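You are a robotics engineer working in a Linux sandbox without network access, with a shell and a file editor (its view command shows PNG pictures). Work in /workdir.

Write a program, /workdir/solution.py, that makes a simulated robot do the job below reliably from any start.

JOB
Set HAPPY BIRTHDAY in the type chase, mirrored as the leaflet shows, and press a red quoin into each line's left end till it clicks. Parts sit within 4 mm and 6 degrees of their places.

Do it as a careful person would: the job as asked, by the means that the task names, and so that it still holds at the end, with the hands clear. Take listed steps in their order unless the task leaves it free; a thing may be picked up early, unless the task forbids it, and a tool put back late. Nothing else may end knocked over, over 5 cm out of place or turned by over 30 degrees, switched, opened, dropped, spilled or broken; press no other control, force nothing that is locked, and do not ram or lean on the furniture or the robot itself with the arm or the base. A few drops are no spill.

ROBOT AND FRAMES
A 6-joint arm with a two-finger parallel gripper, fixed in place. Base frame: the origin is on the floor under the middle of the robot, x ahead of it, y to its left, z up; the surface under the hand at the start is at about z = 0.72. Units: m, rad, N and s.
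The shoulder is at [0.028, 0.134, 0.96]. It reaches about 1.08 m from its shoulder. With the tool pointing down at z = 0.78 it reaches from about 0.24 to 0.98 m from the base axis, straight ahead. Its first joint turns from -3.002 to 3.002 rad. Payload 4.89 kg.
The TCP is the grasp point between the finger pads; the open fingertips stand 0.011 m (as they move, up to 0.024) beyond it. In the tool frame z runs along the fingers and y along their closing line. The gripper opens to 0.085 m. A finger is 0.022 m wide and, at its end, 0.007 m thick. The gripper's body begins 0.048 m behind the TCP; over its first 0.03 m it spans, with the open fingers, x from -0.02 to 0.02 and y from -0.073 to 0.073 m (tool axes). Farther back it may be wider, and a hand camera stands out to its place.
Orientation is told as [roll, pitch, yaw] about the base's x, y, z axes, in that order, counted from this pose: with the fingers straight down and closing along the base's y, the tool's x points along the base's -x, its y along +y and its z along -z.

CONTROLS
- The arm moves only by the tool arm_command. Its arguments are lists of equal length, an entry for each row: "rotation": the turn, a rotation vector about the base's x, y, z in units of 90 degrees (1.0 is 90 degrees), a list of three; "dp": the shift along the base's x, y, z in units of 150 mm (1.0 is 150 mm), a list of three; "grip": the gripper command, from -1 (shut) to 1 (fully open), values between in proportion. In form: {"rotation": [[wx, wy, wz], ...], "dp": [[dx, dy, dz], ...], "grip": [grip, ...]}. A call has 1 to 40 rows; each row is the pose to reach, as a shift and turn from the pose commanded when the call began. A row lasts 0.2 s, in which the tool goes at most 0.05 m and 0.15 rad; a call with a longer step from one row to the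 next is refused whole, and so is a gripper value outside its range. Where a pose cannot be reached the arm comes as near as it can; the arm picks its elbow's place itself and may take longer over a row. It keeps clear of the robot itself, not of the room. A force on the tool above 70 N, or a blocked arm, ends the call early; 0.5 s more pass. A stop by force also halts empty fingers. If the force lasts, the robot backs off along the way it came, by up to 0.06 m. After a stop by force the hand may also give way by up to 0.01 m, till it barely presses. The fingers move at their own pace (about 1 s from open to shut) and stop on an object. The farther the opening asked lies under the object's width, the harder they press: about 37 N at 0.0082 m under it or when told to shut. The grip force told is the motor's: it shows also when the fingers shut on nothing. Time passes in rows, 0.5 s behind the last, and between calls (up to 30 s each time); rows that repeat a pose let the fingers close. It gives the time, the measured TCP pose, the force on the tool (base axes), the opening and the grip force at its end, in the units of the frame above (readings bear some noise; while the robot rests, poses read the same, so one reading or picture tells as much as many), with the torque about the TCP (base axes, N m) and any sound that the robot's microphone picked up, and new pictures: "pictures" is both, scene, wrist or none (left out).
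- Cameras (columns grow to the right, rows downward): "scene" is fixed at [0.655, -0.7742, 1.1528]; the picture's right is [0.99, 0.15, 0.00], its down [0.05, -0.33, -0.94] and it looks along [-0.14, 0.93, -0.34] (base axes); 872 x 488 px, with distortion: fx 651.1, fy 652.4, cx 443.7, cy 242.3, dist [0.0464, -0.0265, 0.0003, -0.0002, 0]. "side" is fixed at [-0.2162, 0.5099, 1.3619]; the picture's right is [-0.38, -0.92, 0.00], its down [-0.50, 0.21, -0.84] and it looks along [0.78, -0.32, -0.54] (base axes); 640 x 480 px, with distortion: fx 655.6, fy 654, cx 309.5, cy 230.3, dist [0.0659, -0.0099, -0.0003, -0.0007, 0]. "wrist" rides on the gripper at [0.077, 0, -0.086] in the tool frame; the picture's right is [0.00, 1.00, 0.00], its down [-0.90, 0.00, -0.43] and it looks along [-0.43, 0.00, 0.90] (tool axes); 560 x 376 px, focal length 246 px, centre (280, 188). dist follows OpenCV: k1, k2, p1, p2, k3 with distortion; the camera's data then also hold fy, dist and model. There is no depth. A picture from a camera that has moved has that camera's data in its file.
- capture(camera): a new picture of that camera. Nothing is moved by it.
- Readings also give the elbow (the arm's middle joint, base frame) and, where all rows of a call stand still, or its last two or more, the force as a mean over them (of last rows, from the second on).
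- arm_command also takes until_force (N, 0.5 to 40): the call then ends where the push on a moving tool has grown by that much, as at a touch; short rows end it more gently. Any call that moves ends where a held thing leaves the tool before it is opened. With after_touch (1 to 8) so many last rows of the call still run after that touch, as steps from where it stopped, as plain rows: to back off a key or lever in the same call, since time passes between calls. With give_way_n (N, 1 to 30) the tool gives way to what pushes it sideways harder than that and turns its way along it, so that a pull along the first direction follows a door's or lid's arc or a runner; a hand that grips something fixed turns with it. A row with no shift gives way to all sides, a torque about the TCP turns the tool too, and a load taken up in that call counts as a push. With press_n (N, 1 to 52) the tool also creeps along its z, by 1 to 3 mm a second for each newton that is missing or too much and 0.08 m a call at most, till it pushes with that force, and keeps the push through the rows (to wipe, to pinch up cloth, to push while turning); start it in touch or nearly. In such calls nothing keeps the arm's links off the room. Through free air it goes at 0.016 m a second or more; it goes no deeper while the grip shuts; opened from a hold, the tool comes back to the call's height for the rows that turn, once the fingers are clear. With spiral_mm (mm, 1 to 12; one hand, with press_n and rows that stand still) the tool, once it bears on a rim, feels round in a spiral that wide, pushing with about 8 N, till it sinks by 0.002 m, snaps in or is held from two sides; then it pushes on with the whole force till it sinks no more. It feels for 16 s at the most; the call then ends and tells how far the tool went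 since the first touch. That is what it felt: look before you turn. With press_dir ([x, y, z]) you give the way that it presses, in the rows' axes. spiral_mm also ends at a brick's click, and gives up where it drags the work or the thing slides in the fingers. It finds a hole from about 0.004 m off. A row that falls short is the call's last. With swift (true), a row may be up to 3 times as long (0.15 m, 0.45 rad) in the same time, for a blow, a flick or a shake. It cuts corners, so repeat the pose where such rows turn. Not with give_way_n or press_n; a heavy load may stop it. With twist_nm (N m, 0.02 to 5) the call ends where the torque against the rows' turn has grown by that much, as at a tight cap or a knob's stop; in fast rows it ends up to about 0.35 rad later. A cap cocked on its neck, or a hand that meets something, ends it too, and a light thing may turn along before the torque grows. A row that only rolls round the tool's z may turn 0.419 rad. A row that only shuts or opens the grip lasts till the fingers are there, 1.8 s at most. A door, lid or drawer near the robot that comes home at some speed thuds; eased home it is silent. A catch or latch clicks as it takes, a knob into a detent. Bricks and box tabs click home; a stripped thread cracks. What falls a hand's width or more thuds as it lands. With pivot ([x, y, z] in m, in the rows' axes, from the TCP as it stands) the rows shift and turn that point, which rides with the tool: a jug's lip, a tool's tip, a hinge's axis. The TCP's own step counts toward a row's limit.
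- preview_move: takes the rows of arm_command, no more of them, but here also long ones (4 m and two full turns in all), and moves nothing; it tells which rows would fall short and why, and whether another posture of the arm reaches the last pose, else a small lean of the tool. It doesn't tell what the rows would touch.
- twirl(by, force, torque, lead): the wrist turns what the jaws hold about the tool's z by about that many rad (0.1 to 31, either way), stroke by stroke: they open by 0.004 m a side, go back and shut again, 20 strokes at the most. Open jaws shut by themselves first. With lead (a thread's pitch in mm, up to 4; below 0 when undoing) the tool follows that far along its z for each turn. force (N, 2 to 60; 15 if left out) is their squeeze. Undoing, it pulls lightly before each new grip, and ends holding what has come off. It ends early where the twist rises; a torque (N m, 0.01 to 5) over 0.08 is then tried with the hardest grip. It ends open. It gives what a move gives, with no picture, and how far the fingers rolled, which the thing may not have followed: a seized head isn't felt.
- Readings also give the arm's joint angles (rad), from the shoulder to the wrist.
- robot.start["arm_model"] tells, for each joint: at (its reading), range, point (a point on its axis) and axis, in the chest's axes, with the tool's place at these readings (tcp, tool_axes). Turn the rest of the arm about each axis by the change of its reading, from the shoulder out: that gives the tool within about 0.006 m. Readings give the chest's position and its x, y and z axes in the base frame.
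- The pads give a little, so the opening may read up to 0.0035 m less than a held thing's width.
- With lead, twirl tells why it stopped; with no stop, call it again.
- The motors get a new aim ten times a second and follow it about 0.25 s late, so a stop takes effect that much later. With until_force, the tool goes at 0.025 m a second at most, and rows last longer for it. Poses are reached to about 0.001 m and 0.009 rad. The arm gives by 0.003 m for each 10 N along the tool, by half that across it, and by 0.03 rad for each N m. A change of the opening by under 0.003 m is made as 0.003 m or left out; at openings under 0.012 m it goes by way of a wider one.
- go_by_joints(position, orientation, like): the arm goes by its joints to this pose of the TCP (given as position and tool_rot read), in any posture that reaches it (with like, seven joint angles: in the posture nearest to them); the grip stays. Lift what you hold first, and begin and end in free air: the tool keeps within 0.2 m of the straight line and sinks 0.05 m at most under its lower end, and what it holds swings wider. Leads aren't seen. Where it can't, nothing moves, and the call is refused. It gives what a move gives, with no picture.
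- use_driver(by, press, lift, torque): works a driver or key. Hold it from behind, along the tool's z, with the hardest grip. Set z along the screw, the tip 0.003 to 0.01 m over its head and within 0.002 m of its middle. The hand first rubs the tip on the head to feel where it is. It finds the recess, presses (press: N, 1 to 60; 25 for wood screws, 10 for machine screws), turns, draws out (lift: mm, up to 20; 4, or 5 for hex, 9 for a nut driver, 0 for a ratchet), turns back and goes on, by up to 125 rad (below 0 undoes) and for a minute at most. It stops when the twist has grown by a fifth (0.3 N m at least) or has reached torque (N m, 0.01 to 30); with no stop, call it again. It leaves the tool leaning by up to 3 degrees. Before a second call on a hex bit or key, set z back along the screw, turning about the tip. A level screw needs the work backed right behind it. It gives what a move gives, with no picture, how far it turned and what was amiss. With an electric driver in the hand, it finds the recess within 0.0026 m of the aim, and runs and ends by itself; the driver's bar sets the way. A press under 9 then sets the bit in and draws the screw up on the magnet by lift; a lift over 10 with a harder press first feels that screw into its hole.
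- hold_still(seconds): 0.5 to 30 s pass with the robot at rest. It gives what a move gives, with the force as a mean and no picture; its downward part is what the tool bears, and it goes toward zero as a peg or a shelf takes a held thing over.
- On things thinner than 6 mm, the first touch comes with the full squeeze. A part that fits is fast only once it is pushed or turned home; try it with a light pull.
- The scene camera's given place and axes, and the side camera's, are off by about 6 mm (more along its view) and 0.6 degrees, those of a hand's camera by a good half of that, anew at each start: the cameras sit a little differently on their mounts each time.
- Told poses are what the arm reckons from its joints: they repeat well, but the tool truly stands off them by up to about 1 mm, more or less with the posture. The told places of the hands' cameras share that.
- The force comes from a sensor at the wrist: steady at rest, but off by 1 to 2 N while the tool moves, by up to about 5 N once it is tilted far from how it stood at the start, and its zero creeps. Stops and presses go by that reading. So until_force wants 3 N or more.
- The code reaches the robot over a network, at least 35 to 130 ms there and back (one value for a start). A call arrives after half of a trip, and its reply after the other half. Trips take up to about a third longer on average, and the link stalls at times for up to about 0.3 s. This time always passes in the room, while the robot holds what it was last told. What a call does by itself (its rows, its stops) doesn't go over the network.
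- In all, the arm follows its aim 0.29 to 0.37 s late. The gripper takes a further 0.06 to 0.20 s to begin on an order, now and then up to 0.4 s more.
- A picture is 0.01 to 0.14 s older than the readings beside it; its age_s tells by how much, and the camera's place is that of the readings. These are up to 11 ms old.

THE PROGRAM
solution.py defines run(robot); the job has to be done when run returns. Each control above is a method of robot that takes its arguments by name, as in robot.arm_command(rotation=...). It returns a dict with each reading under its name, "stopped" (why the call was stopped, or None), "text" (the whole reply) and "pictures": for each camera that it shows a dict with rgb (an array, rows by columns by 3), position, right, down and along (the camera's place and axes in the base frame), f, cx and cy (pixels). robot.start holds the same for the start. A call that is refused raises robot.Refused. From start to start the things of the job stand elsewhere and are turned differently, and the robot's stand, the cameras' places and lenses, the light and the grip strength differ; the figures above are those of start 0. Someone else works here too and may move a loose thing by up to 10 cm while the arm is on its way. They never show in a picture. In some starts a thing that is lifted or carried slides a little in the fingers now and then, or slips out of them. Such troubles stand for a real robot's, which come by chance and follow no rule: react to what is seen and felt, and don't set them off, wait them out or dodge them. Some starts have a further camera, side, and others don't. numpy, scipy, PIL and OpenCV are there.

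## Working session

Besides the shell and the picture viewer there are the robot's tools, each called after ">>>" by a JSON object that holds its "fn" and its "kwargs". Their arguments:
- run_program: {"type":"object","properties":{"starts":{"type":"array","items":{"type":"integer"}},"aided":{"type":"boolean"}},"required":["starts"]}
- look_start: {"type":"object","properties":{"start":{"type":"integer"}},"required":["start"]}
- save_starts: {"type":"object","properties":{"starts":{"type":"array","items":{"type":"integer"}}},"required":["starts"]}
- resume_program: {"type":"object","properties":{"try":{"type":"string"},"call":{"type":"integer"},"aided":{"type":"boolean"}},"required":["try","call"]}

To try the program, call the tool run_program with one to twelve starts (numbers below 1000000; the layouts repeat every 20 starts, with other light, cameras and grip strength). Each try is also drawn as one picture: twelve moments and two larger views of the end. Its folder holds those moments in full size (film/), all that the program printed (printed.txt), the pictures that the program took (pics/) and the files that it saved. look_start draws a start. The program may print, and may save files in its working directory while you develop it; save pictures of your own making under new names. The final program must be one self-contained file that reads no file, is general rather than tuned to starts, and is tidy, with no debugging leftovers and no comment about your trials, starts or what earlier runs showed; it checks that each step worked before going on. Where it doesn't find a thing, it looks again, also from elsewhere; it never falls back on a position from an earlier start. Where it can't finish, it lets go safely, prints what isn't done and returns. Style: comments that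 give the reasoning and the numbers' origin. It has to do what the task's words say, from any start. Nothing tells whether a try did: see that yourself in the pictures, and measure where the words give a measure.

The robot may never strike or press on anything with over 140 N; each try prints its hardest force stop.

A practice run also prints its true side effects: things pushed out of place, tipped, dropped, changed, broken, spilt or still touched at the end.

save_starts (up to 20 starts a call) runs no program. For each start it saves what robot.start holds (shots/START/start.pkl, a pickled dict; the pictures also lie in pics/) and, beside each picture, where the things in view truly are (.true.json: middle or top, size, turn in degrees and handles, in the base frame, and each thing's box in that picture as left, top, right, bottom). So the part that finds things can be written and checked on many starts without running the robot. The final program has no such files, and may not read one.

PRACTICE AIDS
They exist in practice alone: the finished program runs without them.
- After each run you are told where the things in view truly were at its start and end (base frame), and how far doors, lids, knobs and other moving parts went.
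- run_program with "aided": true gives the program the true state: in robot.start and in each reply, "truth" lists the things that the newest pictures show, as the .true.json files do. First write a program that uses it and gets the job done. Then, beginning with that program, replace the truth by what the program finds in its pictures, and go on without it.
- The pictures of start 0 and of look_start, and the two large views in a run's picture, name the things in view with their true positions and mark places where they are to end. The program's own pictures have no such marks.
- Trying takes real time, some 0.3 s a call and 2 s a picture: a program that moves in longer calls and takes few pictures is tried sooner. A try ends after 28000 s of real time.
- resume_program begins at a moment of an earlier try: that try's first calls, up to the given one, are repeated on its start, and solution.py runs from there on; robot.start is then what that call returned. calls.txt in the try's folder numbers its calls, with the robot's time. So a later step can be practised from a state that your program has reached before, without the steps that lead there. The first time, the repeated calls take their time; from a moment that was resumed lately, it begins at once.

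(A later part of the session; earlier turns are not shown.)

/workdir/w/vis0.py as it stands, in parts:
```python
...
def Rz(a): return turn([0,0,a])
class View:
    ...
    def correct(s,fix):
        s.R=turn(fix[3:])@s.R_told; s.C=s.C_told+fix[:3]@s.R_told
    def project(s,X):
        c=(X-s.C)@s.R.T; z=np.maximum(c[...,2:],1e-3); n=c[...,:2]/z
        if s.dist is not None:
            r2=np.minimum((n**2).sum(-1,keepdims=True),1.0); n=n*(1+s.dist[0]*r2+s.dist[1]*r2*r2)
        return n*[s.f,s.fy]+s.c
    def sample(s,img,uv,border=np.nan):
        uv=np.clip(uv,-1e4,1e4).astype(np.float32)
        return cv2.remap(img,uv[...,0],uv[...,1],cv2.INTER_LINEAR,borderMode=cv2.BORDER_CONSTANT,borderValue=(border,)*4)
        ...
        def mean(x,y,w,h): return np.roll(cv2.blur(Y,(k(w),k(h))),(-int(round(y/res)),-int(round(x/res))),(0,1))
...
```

>>> {"fn": "run_program", "kwargs": {"starts": [103,104,110,111,114,115,116,119], "aided": true}}

```text
start 103: the program ran to its end; ended at 83 s after 33 calls; force stops 0; side effects: none; picture: runs/006_start103/film.png
truly, at the start (base frame, m): spacing block middle [0.484, 0.424, 0.738], turned 129.0 degrees; letter h block middle [0.787, -0.037, 0.741], turned -45.0 degrees; letter a block middle [0.395, 0.179, 0.741], turned 116.0 degrees; letter p block middle [0.834, -0.084, 0.741], turned -45.0 degrees; letter p block middle [0.457, 0.381, 0.741], turned -129.0 degrees; letter y block middle [0.74, 0.009, 0.741], turned -45.0 degrees; spacing block middle [0.63, 0.255, 0.738], turned 17.0 degrees; letter b block middle [0.727, -0.097, 0.741], turned -45.0 degrees; letter i block middle [0.339, 0.216, 0.741], turned -93.0 degrees; letter r block middle [0.779, -0.165, 0.741], turned -45.0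 degrees; letter t block middle [0.511, 0.278, 0.741], turned 13.0 degrees; letter h block middle [0.567, -0.117, 0.732], turned -19.0 degrees; letter d block middle [0.33, 0.368, 0.741], turned -75.0 degrees; letter a block middle [0.847, 0.023, 0.741], turned -45.0 degrees; letter y block middle [0.281, 0.238, 0.732], turned -150.0 degrees; spring quoin middle [0.787, 0.128, 0.739], turned -91.0 degrees
truly, at the end (base frame, m): spacing block middle [0.484, 0.424, 0.738], turned 129.0 degrees; letter h block middle [0.787, -0.037, 0.741], turned -45.0 degrees; letter a block middle [0.395, 0.179, 0.741], turned 116.0 degrees; letter p block middle [0.834, -0.084, 0.741], turned -45.0 degrees; letter p block middle [0.457, 0.381, 0.741], turned -129.0 degrees; letter y block middle [0.74, 0.009, 0.741], turned -45.0 degrees; spacing block middle [0.63, 0.255, 0.738], turned 17.0 degrees; letter b block middle [0.727, -0.097, 0.741], turned -45.0 degrees; letter i block middle [0.339, 0.216, 0.741], turned -93.0 degrees; letter r block middle [0.779, -0.165, 0.741], turned -45.0 degrees; letter t block middle [0.511, 0.278, 0.741], turned 13.0 degrees; letter h block middle [0.567, -0.117, 0.732], turned -19.0 degrees; letter d block middle [0.33, 0.368, 0.741], turned -75.0 degrees; letter a block middle [0.847, 0.023, 0.741], turned -45.0 degrees; letter y block middle [0.281, 0.238, 0.732], turned -150.0 degrees; spring quoin middle [0.787, 0.128, 0.739], turned -91.0 degrees
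105

start 104: the program ran to its end; ended at 89 s after 32 calls; force stops 0; side effects: none; picture: runs/006_start104/film.png
truly, at the start (base frame, m): spacing block middle [0.181, 0.63, 0.738], turned 0.0 degrees; letter h block middle [0.683, 0.63, 0.741], turned 0.0 degrees; letter a block middle [0.428, 0.409, 0.732], turned 88.0 degrees; letter p block middle [0.749, 0.63, 0.741], turned 0.0 degrees; letter p block middle [0.2, 0.769, 0.741], turned 54.0 degrees; letter y block middle [0.617, 0.63, 0.741], turned 0.0 degrees; spacing block middle [0.231, 0.689, 0.738], turned 13.0 degrees; letter b block middle [0.77, 0.494, 0.741], turned 0.0 degrees; letter i block middle [0.192, 0.571, 0.741], turned 145.0 degrees; letter r block middle [0.644, 0.541, 0.741], turned -114.0 degrees; letter t block middle [0.127, 0.769, 0.741], turned -147.0 degrees; letter h block middle [0.636, 0.469, 0.732], turned -7.0 degrees; letter d block middle [0.081, 0.618, 0.741], turned -77.0 degrees; letter a block middle [0.683, 0.715, 0.741], turned 0.0 degrees; letter y block middle [0.198, 0.383, 0.732], turned 111.0 degrees; spring quoin middle [0.61, 0.695, 0.739], turned -42.0 degrees
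truly, at the end (base frame, m): spacing block middle [0.181, 0.63, 0.738], turned 0.0 degrees; letter h block middle [0.683, 0.63, 0.741], turned 0.0 degrees; letter a block middle [0.428, 0.409, 0.732], turned 88.0 degrees; letter p block middle [0.749, 0.63, 0.741], turned 0.0 degrees; letter p block middle [0.2, 0.769, 0.741], turned 54.0 degrees; letter y block middle [0.617, 0.63, 0.741], turned 0.0 degrees; spacing block middle [0.231, 0.689, 0.738], turned 13.0 degrees; letter b block middle [0.77, 0.494, 0.741], turned 0.0 degrees; letter i block middle [0.192, 0.571, 0.741], turned 145.0 degrees; letter r block middle [0.644, 0.541, 0.741], turned -114.0 degrees; letter t block middle [0.127, 0.769, 0.741], turned -147.0 degrees; letter h block middle [0.636, 0.469, 0.732], turned -7.0 degrees; letter d block middle [0.081, 0.618, 0.741], turned -77.0 degrees; letter a block middle [0.683, 0.715, 0.741], turned 0.0 degrees; letter y block middle [0.198, 0.383, 0.732], turned 111.0 degrees; spring quoin middle [0.61, 0.695, 0.739], turned -42.0 degrees
108

start 110: the program ran to its end; ended at 85 s after 34 calls; force stops 0; side effects: none; picture: runs/006_start110/film.png
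truly, at the start (base frame, m): spacing block middle [0.167, 0.672, 0.738], turned -50.0 degrees; letter h block middle [0.583, 0.68, 0.741], turned 0.0 degrees; letter a block middle [0.281, 0.505, 0.732], turned 82.0 degrees; letter p block middle [0.649, 0.68, 0.741], turned 0.0 degrees; letter p block middle [-0.022, 0.758, 0.741], turned -24.0 degrees; letter y block middle [0.517, 0.68, 0.741], turned 0.0 degrees; spacing block middle [0.334, 0.814, 0.738], turned -61.0 degrees; letter b block middle [0.663, 0.587, 0.741], turned 80.0 degrees; letter i block middle [0.042, 0.562, 0.741], turned 155.0 degrees; letter r block middle [0.49, 0.526, 0.737], turned -126.0 degrees; letter t block middle [0.055, 0.826, 0.739], turned 50.0 degrees; letter h block middle [0.613, 0.613, 0.741], turned 168.0 degrees; letter d block middle [0.035, 0.763, 0.741], turned 21.0 degrees; letter a block middle [0.583, 0.765, 0.741], turned 0.0 degrees; letter y block middle [-0.024, 0.56, 0.741], turned 163.0 degrees; spring quoin middle [0.524, 0.798, 0.739], turned -177.0 degrees
truly, at the end (base frame, m): spacing block middle [0.167, 0.672, 0.738], turned -50.0 degrees; letter h block middle [0.583, 0.68, 0.741], turned 0.0 degrees; letter a block middle [0.281, 0.505, 0.732], turned 82.0 degrees; letter p block middle [0.649, 0.68, 0.741], turned 0.0 degrees; letter p block middle [-0.022, 0.758, 0.741], turned -24.0 degrees; letter y block middle [0.517, 0.68, 0.741], turned 0.0 degrees; spacing block middle [0.334, 0.814, 0.738], turned -61.0 degrees; letter b block middle [0.663, 0.587, 0.741], turned 80.0 degrees; letter i block middle [0.042, 0.562, 0.741], turned 155.0 degrees; letter r block middle [0.49, 0.526, 0.737], turned -126.0 degrees; letter t block middle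 [0.055, 0.826, 0.739], turned 50.0 degrees; letter h block middle [0.613, 0.613, 0.741], turned 168.0 degrees; letter d block middle [0.035, 0.763, 0.741], turned 21.0 degrees; letter a block middle [0.583, 0.765, 0.741], turned 0.0 degrees; letter y block middle [-0.024, 0.56, 0.741], turned 163.0 degrees; spring quoin middle [0.524, 0.798, 0.739], turned -177.0 degrees
108

start 111: the program ran to its end; ended at 87 s after 32 calls; force stops 0; side effects: none; picture: runs/006_start111/film.png
truly, at the start (base frame, m): spacing block middle [0.392, 0.482, 0.738], turned 146.0 degrees; letter h block middle [0.787, 0.033, 0.741], turned -45.0 degrees; letter a block middle [0.389, 0.185, 0.732], turned -45.0 degrees; letter p block middle [0.834, -0.013, 0.741], turned -45.0 degrees; letter p block middle [0.543, 0.514, 0.732], turned 102.0 degrees; letter y block middle [0.763, 0.114, 0.741], turned 89.0 degrees; spacing block middle [0.725, 0.238, 0.738], turned -130.0 degrees; letter b block middle [0.713, 0.004, 0.741], turned -132.0 degrees; letter i block middle [0.301, 0.407, 0.741], turned 19.0 degrees; letter r block middle [0.563, -0.068, 0.732], turned -175.0 degrees; letter t block middle [0.515, 0.346, 0.741], turned -118.0 degrees; letter h block middle [0.645, -0.076, 0.732], turned 52.0 degrees; letter d block middle [0.337, 0.444, 0.741], turned -69.0 degrees; letter a block middle [0.847, 0.093, 0.741], turned -45.0 degrees; letter y block middle [0.378, 0.344, 0.741], turned -101.0 degrees; spring quoin middle [0.774, 0.182, 0.739], turned -157.0 degrees
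truly, at the end (base frame, m): spacing block middle [0.392, 0.482, 0.738], turned 146.0 degrees; letter h block middle [0.787, 0.033, 0.741], turned -45.0 degrees; letter a block middle [0.389, 0.185, 0.732], turned -45.0 degrees; letter p block middle [0.834, -0.013, 0.741], turned -45.0 degrees; letter p block middle [0.543, 0.514, 0.732], turned 102.0 degrees; letter y block middle [0.763, 0.114, 0.741], turned 89.0 degrees; spacing block middle [0.725, 0.238, 0.738], turned -130.0 degrees; letter b block middle [0.713, 0.004, 0.741], turned -132.0 degrees; letter i block middle [0.301, 0.407, 0.741], turned 19.0 degrees; letter r block middle [0.563, -0.068, 0.732], turned -175.0 degrees; letter t block middle [0.515, 0.346, 0.741], turned -118.0 degrees; letter h block middle [0.645, -0.076, 0.732], turned 52.0 degrees; letter d block middle [0.337, 0.444, 0.741], turned -69.0 degrees; letter a block middle [0.847, 0.093, 0.741], turned -45.0 degrees; letter y block middle [0.378, 0.344, 0.741], turned -101.0 degrees; spring quoin middle [0.774, 0.182, 0.739], turned -157.0 degrees
116

start 114: the program ran to its end; ended at 95 s after 32 calls; force stops 0; side effects: none; picture: runs/006_start114/film.png
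truly, at the start (base frame, m): spacing block middle [0.077, 0.564, 0.738], turned 146.0 degrees; letter h block middle [0.583, 0.53, 0.741], turned 0.0 degrees; letter a block middle [0.352, 0.325, 0.732], turned -76.0 degrees; letter p block middle [0.649, 0.53, 0.741], turned 0.0 degrees; letter p block middle [0.01, 0.578, 0.741], turned -110.0 degrees; letter y block middle [0.517, 0.53, 0.741], turned 0.0 degrees; spacing block middle [0.141, 0.583, 0.738], turned 167.0 degrees; letter b block middle [0.512, 0.421, 0.741], turned -79.0 degrees; letter i block middle [0.087, 0.244, 0.732], turned 31.0 degrees; letter r block middle [0.624, 0.381, 0.738], turned -56.0 degrees; letter t block middle [0.147, 0.53, 0.741], turned 0.0 degrees; letter h block middle [0.518, 0.244, 0.732], turned 27.0 degrees; letter d block middle [-0.014, 0.521, 0.741], turned -4.0 degrees; letter a block middle [0.583, 0.615, 0.741], turned 0.0 degrees; letter y block middle [0.077, 0.4, 0.741], turned -103.0 degrees; spring quoin middle [0.478, 0.637, 0.739], turned -76.0 degrees
truly, at the end (base frame, m): spacing block middle [0.077, 0.564, 0.738], turned 146.0 degrees; letter h block middle [0.583, 0.53, 0.741], turned 0.0 degrees; letter a block middle [0.352, 0.325, 0.732], turned -76.0 degrees; letter p block middle [0.649, 0.53, 0.741], turned 0.0 degrees; letter p block middle [0.01, 0.578, 0.741], turned -110.0 degrees; letter y block middle [0.517, 0.53, 0.741], turned 0.0 degrees; spacing block middle [0.141, 0.583, 0.738], turned 167.0 degrees; letter b block middle [0.512, 0.421, 0.741], turned -79.0 degrees; letter i block middle [0.087, 0.244, 0.732], turned 31.0 degrees; letter r block middle [0.624, 0.381, 0.738], turned -56.0 degrees; letter t block middle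 [0.138, 0.436, 0.741], turned 1.0 degrees; letter h block middle [0.518, 0.244, 0.732], turned 27.0 degrees; letter d block middle [-0.014, 0.521, 0.741], turned -4.0 degrees; letter a block middle [0.583, 0.615, 0.741], turned 0.0 degrees; letter y block middle [0.077, 0.4, 0.741], turned -103.0 degrees; spring quoin middle [0.478, 0.637, 0.739], turned -76.0 degrees
STOP None [0.061 0.336 0.93 ] [0.1459, 0.3355, 0.9298] chest axes: [[1.0, 0.0001, 0.0], [-0.0001, 1.0, 0.0], [0.0, 0.0, 1.0]]
113

start 115: the program ran to its end; ended at 79 s after 34 calls; force stops 0; side effects: none; picture: runs/006_start115/film.png
truly, at the start (base frame, m): spacing block middle [0.156, 0.535, 0.738], turned -19.0 degrees; letter h block middle [0.683, 0.53, 0.741], turned 0.0 degrees; letter a block middle [0.25, 0.514, 0.741], turned 129.0 degrees; letter p block middle [0.749, 0.53, 0.741], turned 0.0 degrees; letter p block middle [0.099, 0.649, 0.741], turned -1.0 degrees; letter y block middle [0.603, 0.541, 0.741], turned 81.0 degrees; spacing block middle [0.264, 0.65, 0.738], turned 119.0 degrees; letter b block middle [0.579, 0.364, 0.733], turned -168.0 degrees; letter i block middle [0.166, 0.426, 0.741], turned -55.0 degrees; letter r block middle [0.687, 0.375, 0.736], turned 102.0 degrees; letter t block middle [0.189, 0.678, 0.738], turned -3.0 degrees; letter h block middle [0.745, 0.456, 0.741], turned 118.0 degrees; letter d block middle [0.087, 0.523, 0.741], turned -86.0 degrees; letter a block middle [0.683, 0.615, 0.741], turned 0.0 degrees; letter y block middle [0.174, 0.316, 0.732], turned 128.0 degrees; spring quoin middle [0.556, 0.65, 0.739], turned -107.0 degrees
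truly, at the end (base frame, m): spacing block middle [0.156, 0.535, 0.738], turned -19.0 degrees; letter h block middle [0.683, 0.53, 0.741], turned 0.0 degrees; letter a block middle [0.25, 0.514, 0.741], turned 129.0 degrees; letter p block middle [0.749, 0.53, 0.741], turned 0.0 degrees; letter p block middle [0.099, 0.649, 0.741], turned -1.0 degrees; letter y block middle [0.603, 0.541, 0.741], turned 81.0 degrees; spacing block middle [0.264, 0.65, 0.738], turned 119.0 degrees; letter b block middle [0.579, 0.364, 0.733], turned -168.0 degrees; letter i block middle [0.166, 0.426, 0.741], turned -55.0 degrees; letter r block middle [0.687, 0.375, 0.736], turned 102.0 degrees; letter t block middle [0.189, 0.678, 0.738], turned -3.0 degrees; letter h block middle [0.745, 0.456, 0.741], turned 118.0 degrees; letter d block middle [0.087, 0.523, 0.741], turned -86.0 degrees; letter a block middle [0.683, 0.615, 0.741], turned 0.0 degrees; letter y block middle [0.174, 0.316, 0.732], turned 128.0 degrees; spring quoin middle [0.556, 0.65, 0.739], turned -107.0 degrees
111

start 116: the program ran to its end; ended at 88 s after 35 calls; force stops 0; side effects: none; picture: runs/006_start116/film.png
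truly, at the start (base frame, m): spacing block middle [0.454, 0.497, 0.738], turned 37.0 degrees; letter h block middle [0.787, -0.037, 0.741], turned -45.0 degrees; letter a block middle [0.361, 0.169, 0.737], turned 152.0 degrees; letter p block middle [0.834, -0.084, 0.741], turned -45.0 degrees; letter p block middle [0.47, 0.325, 0.741], turned -150.0 degrees; letter y block middle [0.722, 0.014, 0.741], turned 23.0 degrees; spacing block middle [0.709, 0.165, 0.738], turned -124.0 degrees; letter b block middle [0.652, -0.135, 0.733], turned 137.0 degrees; letter i block middle [0.266, 0.206, 0.732], turned -157.0 degrees; letter r block middle [0.759, -0.104, 0.741], turned 64.0 degrees; letter t block middle [0.479, 0.271, 0.741], turned -45.0 degrees; letter h block middle [0.641, -0.071, 0.741], turned -141.0 degrees; letter d block middle [0.385, 0.364, 0.741], turned -45.0 degrees; letter a block middle [0.847, 0.023, 0.741], turned -45.0 degrees; letter y block middle [0.331, 0.304, 0.741], turned 102.0 degrees; spring quoin middle [0.8, 0.069, 0.739], turned -45.0 degrees
truly, at the end (base frame, m): spacing block middle [0.454, 0.497, 0.738], turned 37.0 degrees; letter h block middle [0.787, -0.037, 0.741], turned -45.0 degrees; letter a block middle [0.361, 0.169, 0.737], turned 152.0 degrees; letter p block middle [0.834, -0.084, 0.741], turned -45.0 degrees; letter p block middle [0.47, 0.325, 0.741], turned -150.0 degrees; letter y block middle [0.722, 0.014, 0.741], turned 23.0 degrees; spacing block middle [0.709, 0.165, 0.738], turned -124.0 degrees; letter b block middle [0.652, -0.135, 0.733], turned 137.0 degrees; letter i block middle [0.266, 0.206, 0.732], turned -157.0 degrees; letter r block middle [0.759, -0.104, 0.741], turned 64.0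 degrees; letter t block middle [0.479, 0.271, 0.741], turned -45.0 degrees; letter h block middle [0.641, -0.071, 0.741], turned -141.0 degrees; letter d block middle [0.385, 0.364, 0.741], turned -45.0 degrees; letter a block middle [0.847, 0.023, 0.741], turned -45.0 degrees; letter y block middle [0.331, 0.304, 0.741], turned 102.0 degrees; spring quoin middle [0.8, 0.069, 0.739], turned -45.0 degrees
120

start 119: the program ran to its end; ended at 97 s after 39 calls; force stops 0; side effects: none; picture: runs/006_start119/film.png
truly, at the start (base frame, m): spacing block middle [0.223, 0.732, 0.736], turned -139.0 degrees; letter h block middle [0.733, 0.58, 0.741], turned 0.0 degrees; letter a block middle [0.335, 0.42, 0.736], turned 45.0 degrees; letter p block middle [0.799, 0.58, 0.741], turned 0.0 degrees; letter p block middle [0.158, 0.726, 0.739], turned 19.0 degrees; letter y block middle [0.639, 0.575, 0.741], turned 173.0 degrees; spacing block middle [0.583, 0.704, 0.738], turned 13.0 degrees; letter b block middle [0.738, 0.434, 0.739], turned -32.0 degrees; letter i block middle [0.204, 0.376, 0.732], turned -27.0 degrees; letter r block middle [0.799, 0.495, 0.741], turned 0.0 degrees; letter t block middle [0.297, 0.58, 0.741], turned 0.0 degrees; letter h block middle [0.81, 0.434, 0.739], turned -43.0 degrees; letter d block middle [0.233, 0.582, 0.741], turned -83.0 degrees; letter a block middle [0.733, 0.665, 0.741], turned 0.0 degrees; letter y block middle [0.188, 0.46, 0.741], turned 155.0 degrees; spring quoin middle [0.669, 0.689, 0.739], turned -26.0 degrees
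truly, at the end (base frame, m): spacing block middle [0.223, 0.732, 0.736], turned -139.0 degrees; letter h block middle [0.733, 0.58, 0.741], turned 0.0 degrees; letter a block middle [0.279, 0.397, 0.732], turned 25.0 degrees; letter p block middle [0.799, 0.58, 0.741], turned 0.0 degrees; letter p block middle [0.158, 0.726, 0.739], turned 19.0 degrees; letter y block middle [0.639, 0.575, 0.741], turned 173.0 degrees; spacing block middle [0.583, 0.704, 0.738], turned 13.0 degrees; letter b block middle [0.738, 0.434, 0.739], turned -32.0 degrees; letter i block middle [0.204, 0.376, 0.732], turned -27.0 degrees; letter r block middle [0.799, 0.495, 0.741], turned 0.0 degrees; letter t block middle [0.297, 0.58, 0.741], turned 0.0 degrees; letter h block middle [0.81, 0.434, 0.739], turned -43.0 degrees; letter d block middle [0.233, 0.582, 0.741], turned -83.0 degrees; letter a block middle [0.733, 0.665, 0.741], turned 0.0 degrees; letter y block middle [0.188, 0.46, 0.741], turned 155.0 degrees; spring quoin middle [0.669, 0.689, 0.739], turned -26.0 degrees
129
```

```bash
cd /workdir; ls runs
```

```text
002_start1
003_start1
004_start1
005_start7
005_start9
006_start103
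006_start104
006_start110
006_start111
006_start114
006_start115
006_start116
006_start119
```

```bash
cd /workdir
cat > w/t3.py <<'E'
import sys; sys.path.insert(0,'w')
from vis0 import *
import pickle,glob
from scipy.optimize import least_squares
def pts(dim,pose):
    a,b=dim; out=[]
    for ax,s in((0,1),(0,-1),(1,1),(1,-1)):
        t=np.linspace(-0.93,0.93,24 if ax else 14); P=np.zeros((len(t),3)); P[:,ax]=s*(a,b)[ax]; P[:,1-ax]=t*(a,b)[1-ax]
        P[:,2]=pose[3]
        T=np.zeros_like(P); T[:,1-ax]=1; N=np.zeros_like(P); N[:,ax]=s
        out.append((P,T,N))
    P,T,N=[np.vstack(x)@Rz(pose[2]).T for x in zip(*out)]
    return P+[pose[0],pose[1],0],T,N
OUT={}
for f in sorted(glob.glob('runs/00[56]*/log.pkl')):
  D=pickle.load(open(f,'rb')); L=D['log']
  V=[View(r['pictures']['wrist']) for r in L[:7]]
  x=np.r_[np.zeros(6),D['c'][:2],D['al'],0.744,0.127,0.065]
  for rng in (14,8,4,2.5,2.5):
    M=[]
    for v in V:
        v.correct(x[:6]); P,T,N=pts(x[10:],x[6:10]); p=v.project(P); t=v.project(P+1e-4*T)-p; t/=np.linalg.norm(t,axis=1)[:,None]
        n=np.c_[t[:,1],-t[:,0]]; n*=np.sign(((v.project(P+1e-4*N)-p)*n).sum(1))[:,None]
        s=np.arange(-rng-1,rng+1.01,0.25)
        Y=v.rgb[...,0]-v.rgb[...,2]
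        pr=np.mean([v.sample(Y,p[:,None]+s[None,:,None]*n[:,None]+k*t[:,None]) for k in range(-2,3)],0)
        dark=np.min([v.sample(v.rgb.max(2),p[:,None]+s[None,:,None]*n[:,None]) ],0).min(1)
        g=pr[:,8:]-pr[:,:-8]; g=np.nan_to_num(g); j=g.argmax(1); w=np.maximum(g-0.5*g.max(1)[:,None],0)+1e-9; e=(w*s[4:-4]).sum(1)/w.sum(1)
        ok=np.isfinite(pr).all(1)&(g.max(1)>20)&(dark>40)&(((v.C-P)*N).sum(1)<0.0)
        M.append((ok,p+e[:,None]*n,n))
    def res(x,split=False):
        r=[]
        for v,(ok,q,n) in zip(V,M):
            v.correct(x[:6]); r.append(((v.project(pts(x[10:],x[6:10])[0])-q)*n).sum(1)[ok])
        return r if split else np.r_[np.concatenate(r),x[:3]/0.004*.3,x[3:6]/0.006*.3]
    x=least_squares(res,x,loss='soft_l1',f_scale=0.3,x_scale=1e-3).x
  print(f[9:-8],(x*1000).round(1).tolist(),[round(float(np.sqrt(np.mean(r**2))),2) for r in res(x,True)])
  OUT[f]=x
pickle.dump(OUT,open('w/cal.pkl','wb'))
E
python3 w/t3.py
```

```text
start7 [-0.5, -0.0, -3.5, 2.6, 3.3, 0.8, 482.7, 559.6, -0.2, 743.2, 126.8, 64.7] [0.12, 0.12, 0.15, 0.11, 0.1, 0.1, 0.13]
start9 [-0.1, -0.1, 7.8, -7.8, -4.5, 0.8, 431.8, 509.7, -1.7, 742.1, 127.2, 64.9] [0.22, 0.08, 0.19, 0.13, 0.09, 0.13, 0.1]
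start103 [-1.5, -1.3, 4.7, -4.7, -2.6, 1.2, 595.3, 126.5, -784.2, 743.8, 126.6, 64.5] [0.14, 0.13, 0.13, 0.16, 0.14, 0.13, 0.13]
start104 [1.7, 1.1, -3.1, -1.7, 3.6, 6.7, 431.7, 610.8, -3.0, 743.6, 126.5, 64.5] [0.26, 0.14, 0.18, 0.16, 0.12, 0.13, 0.17]
start110 [0.1, 0.4, -9.1, 2.2, 0.2, -1.5, 332.3, 660.0, -0.8, 744.4, 126.7, 64.6] [0.21, 0.14, 0.16, 0.2, 0.15, 0.09, 0.12]
start111 [2.1, -1.5, 2.5, -1.3, 9.2, -2.3, 595.8, 196.3, -788.0, 742.2, 127.3, 65.0] [0.22, 0.2, 0.25, 0.23, 0.19, 0.22, 0.18]
start114 [-2.8, -0.5, 3.9, -0.7, -1.5, -7.6, 332.6, 509.3, -1.1, 742.0, 127.2, 64.9] [0.18, 0.24, 0.2, 0.18, 0.17, 0.19, 0.13]
start115 [-2.6, 2.0, 1.0, -8.9, 2.0, 1.5, 432.9, 510.2, 0.7, 741.4, 127.5, 65.2] [0.24, 0.15, 0.21, 0.17, 0.18, 0.22, 0.19]
start116 [0.5, -4.0, 9.0, -6.8, 4.1, 4.8, 596.6, 126.2, -785.7, 742.9, 127.1, 64.9] [0.19, 0.19, 0.18, 0.14, 0.15, 0.15, 0.1]
start119 [-1.1, 0.0, 5.5, 2.2, -2.5, -2.1, 482.5, 559.2, -0.9, 743.0, 126.9, 64.7] [0.2, 0.24, 0.16, 0.13, 0.12, 0.15, 0.11]
```

```bash
cd /workdir; find / -name "*.ttf" -o -name "*.otf" 2>/dev/null | head; sed -e "s/x\[3:6\]\/0.006\*.3\]/x[3:6]\/0.006*.3,(x[9]-0.7438)\/0.00002]/" w/t3.py > w/t3b.py; python3 w/t3b.py | cut -c1-100; cat > w/t4.py <<'E'
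import sys; sys.path.insert(0,'w')
from vis0 import *
import pickle,glob
cal=pickle.load(open('w/cal.pkl','rb'))
res=0.0002; g=np.arange(-110,111)*res
P=np.stack(np.broadcast_arrays(g[None],-g[:,None],0.0),-1)
acc={}
for f,x in cal.items():
    D=pickle.load(open(f,'rb'))
    for r in D['log']:
        v=View(r['pictures']['wrist'],x[:6])
        for th in r['truth']:
            if th['tilt']>0: continue
            c=np.array(th['centre']); c[2]=(0.720 if c[2]<0.735 else 0.729)+th['size'][2]
            d=v.C-c; ang=np.degrees(np.arctan2(np.hypot(*d[:2]),d[2]))
            if ang>22 or d[2]>0.21: continue
            uv=v.project(P@Rz(np.radians(th['yaw'])).T+c)
            if uv[...,1].max()>215 or uv.min()<0 or uv[...,0].max()>559: continue
            acc.setdefault(th['name'],[]).append((v.sample(v.rgb,uv),Rz(-np.radians(th['yaw']))@d/d[2],d[2]))
ims=[];M={}
for k,l in sorted(acc.items()):
    Y=[np.clip((a[...,0]-a[...,2]),-5,60).astype(np.float32) if 'letter' in k else a[...,1]-a[...,0]*('quoin' in k) for a,_,_ in l]
    ref=np.mean(Y,0); 
    for it in range(3):
        W=[]
        for y in Y:
            m=np.eye(2,3,dtype=np.float32)
            try: _,m=cv2.findTransformECC(ref,y,m,cv2.MOTION_EUCLIDEAN,(3,50,1e-5),None,5)
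            except cv2.error: pass
            W.append(m)
        Wm=np.median(W,0); W=[m-Wm+np.eye(2,3,dtype=np.float32) for m in W]
        ref=np.mean([cv2.warpAffine(y,m,y.shape,flags=cv2.WARP_INVERSE_MAP|1,borderMode=1) for y,m in zip(Y,W)],0)
    A=np.array([cv2.warpAffine(a,m,a.shape[:2],flags=cv2.WARP_INVERSE_MAP|1,borderMode=1) for (a,_,_),m in zip(l,W)])
    M[k]=(A,[d for _,d,_ in l]); im=cv2.resize(A.mean(0),None,fx=1.9,fy=1.9); print(k,len(l)); ims.append(im)
pickle.dump(M,open('w/glyphs.pkl','wb'))
ims.append(ims[0]*0)
cv2.imwrite('w/m.png',np.vstack([np.hstack(ims[i:i+4]) for i in (0,4,8)])[...,::-1])
E
python3 w/t4.py
```

```text
start7 [-0.5, 0.2, -3.7, 2.4, 3.4, 0.9, 482.7, 559.6, -0.2, 743.8, 126.6, 64.6] [0.13, 0.12, 0.15, 0
start9 [-0.1, 0.6, 7.3, -8.2, -4.4, 0.8, 431.8, 509.7, -1.7, 743.8, 126.5, 64.5] [0.29, 0.08, 0.19, 
start103 [-1.5, -1.3, 4.7, -4.7, -2.6, 1.2, 595.3, 126.5, -784.2, 743.8, 126.6, 64.5] [0.14, 0.13, 0
start104 [1.7, 1.2, -3.2, -1.6, 3.7, 6.7, 431.7, 610.8, -3.1, 743.8, 126.4, 64.4] [0.27, 0.14, 0.19,
start110 [0.1, 0.3, -9.1, 1.9, 0.1, -1.5, 332.3, 660.0, -0.7, 743.8, 127.1, 64.8] [0.2, 0.15, 0.18, 
start111 [2.1, -1.2, 2.3, -0.4, 9.2, -2.5, 595.8, 196.3, -788.2, 743.8, 126.6, 64.6] [0.32, 0.2, 0.2
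start114 [-2.6, -0.1, 3.7, 0.0, -1.1, -7.7, 332.6, 509.3, -1.2, 743.8, 126.3, 64.4] [0.34, 0.23, 0.2
start115 [-2.6, 2.4, 0.8, -7.4, 1.8, 1.8, 432.8, 510.3, 1.0, 743.8, 126.2, 64.5] [0.46, 0.16, 0.24, 
start116 [0.6, -3.8, 9.0, -6.3, 4.4, 4.7, 596.6, 126.3, -785.8, 743.8, 126.6, 64.6] [0.22, 0.18, 0.1
start119 [-1.0, 0.2, 5.4, 2.6, -2.1, -2.3, 482.5, 559.2, -1.1, 743.8, 126.4, 64.4] [0.25, 0.2, 0.19,
letter a block 1
letter b block 2
letter d block 5
letter h block 16
letter i block 1
letter p block 4
letter r block 1
letter t block 1
letter y block 10
spacing block 5
spring quoin 1[ WARN:0@4.115] global loadsave.cpp:1063 imwrite_ Unsupported depth image for selected encoder is fallbacked to CV_8U.
```

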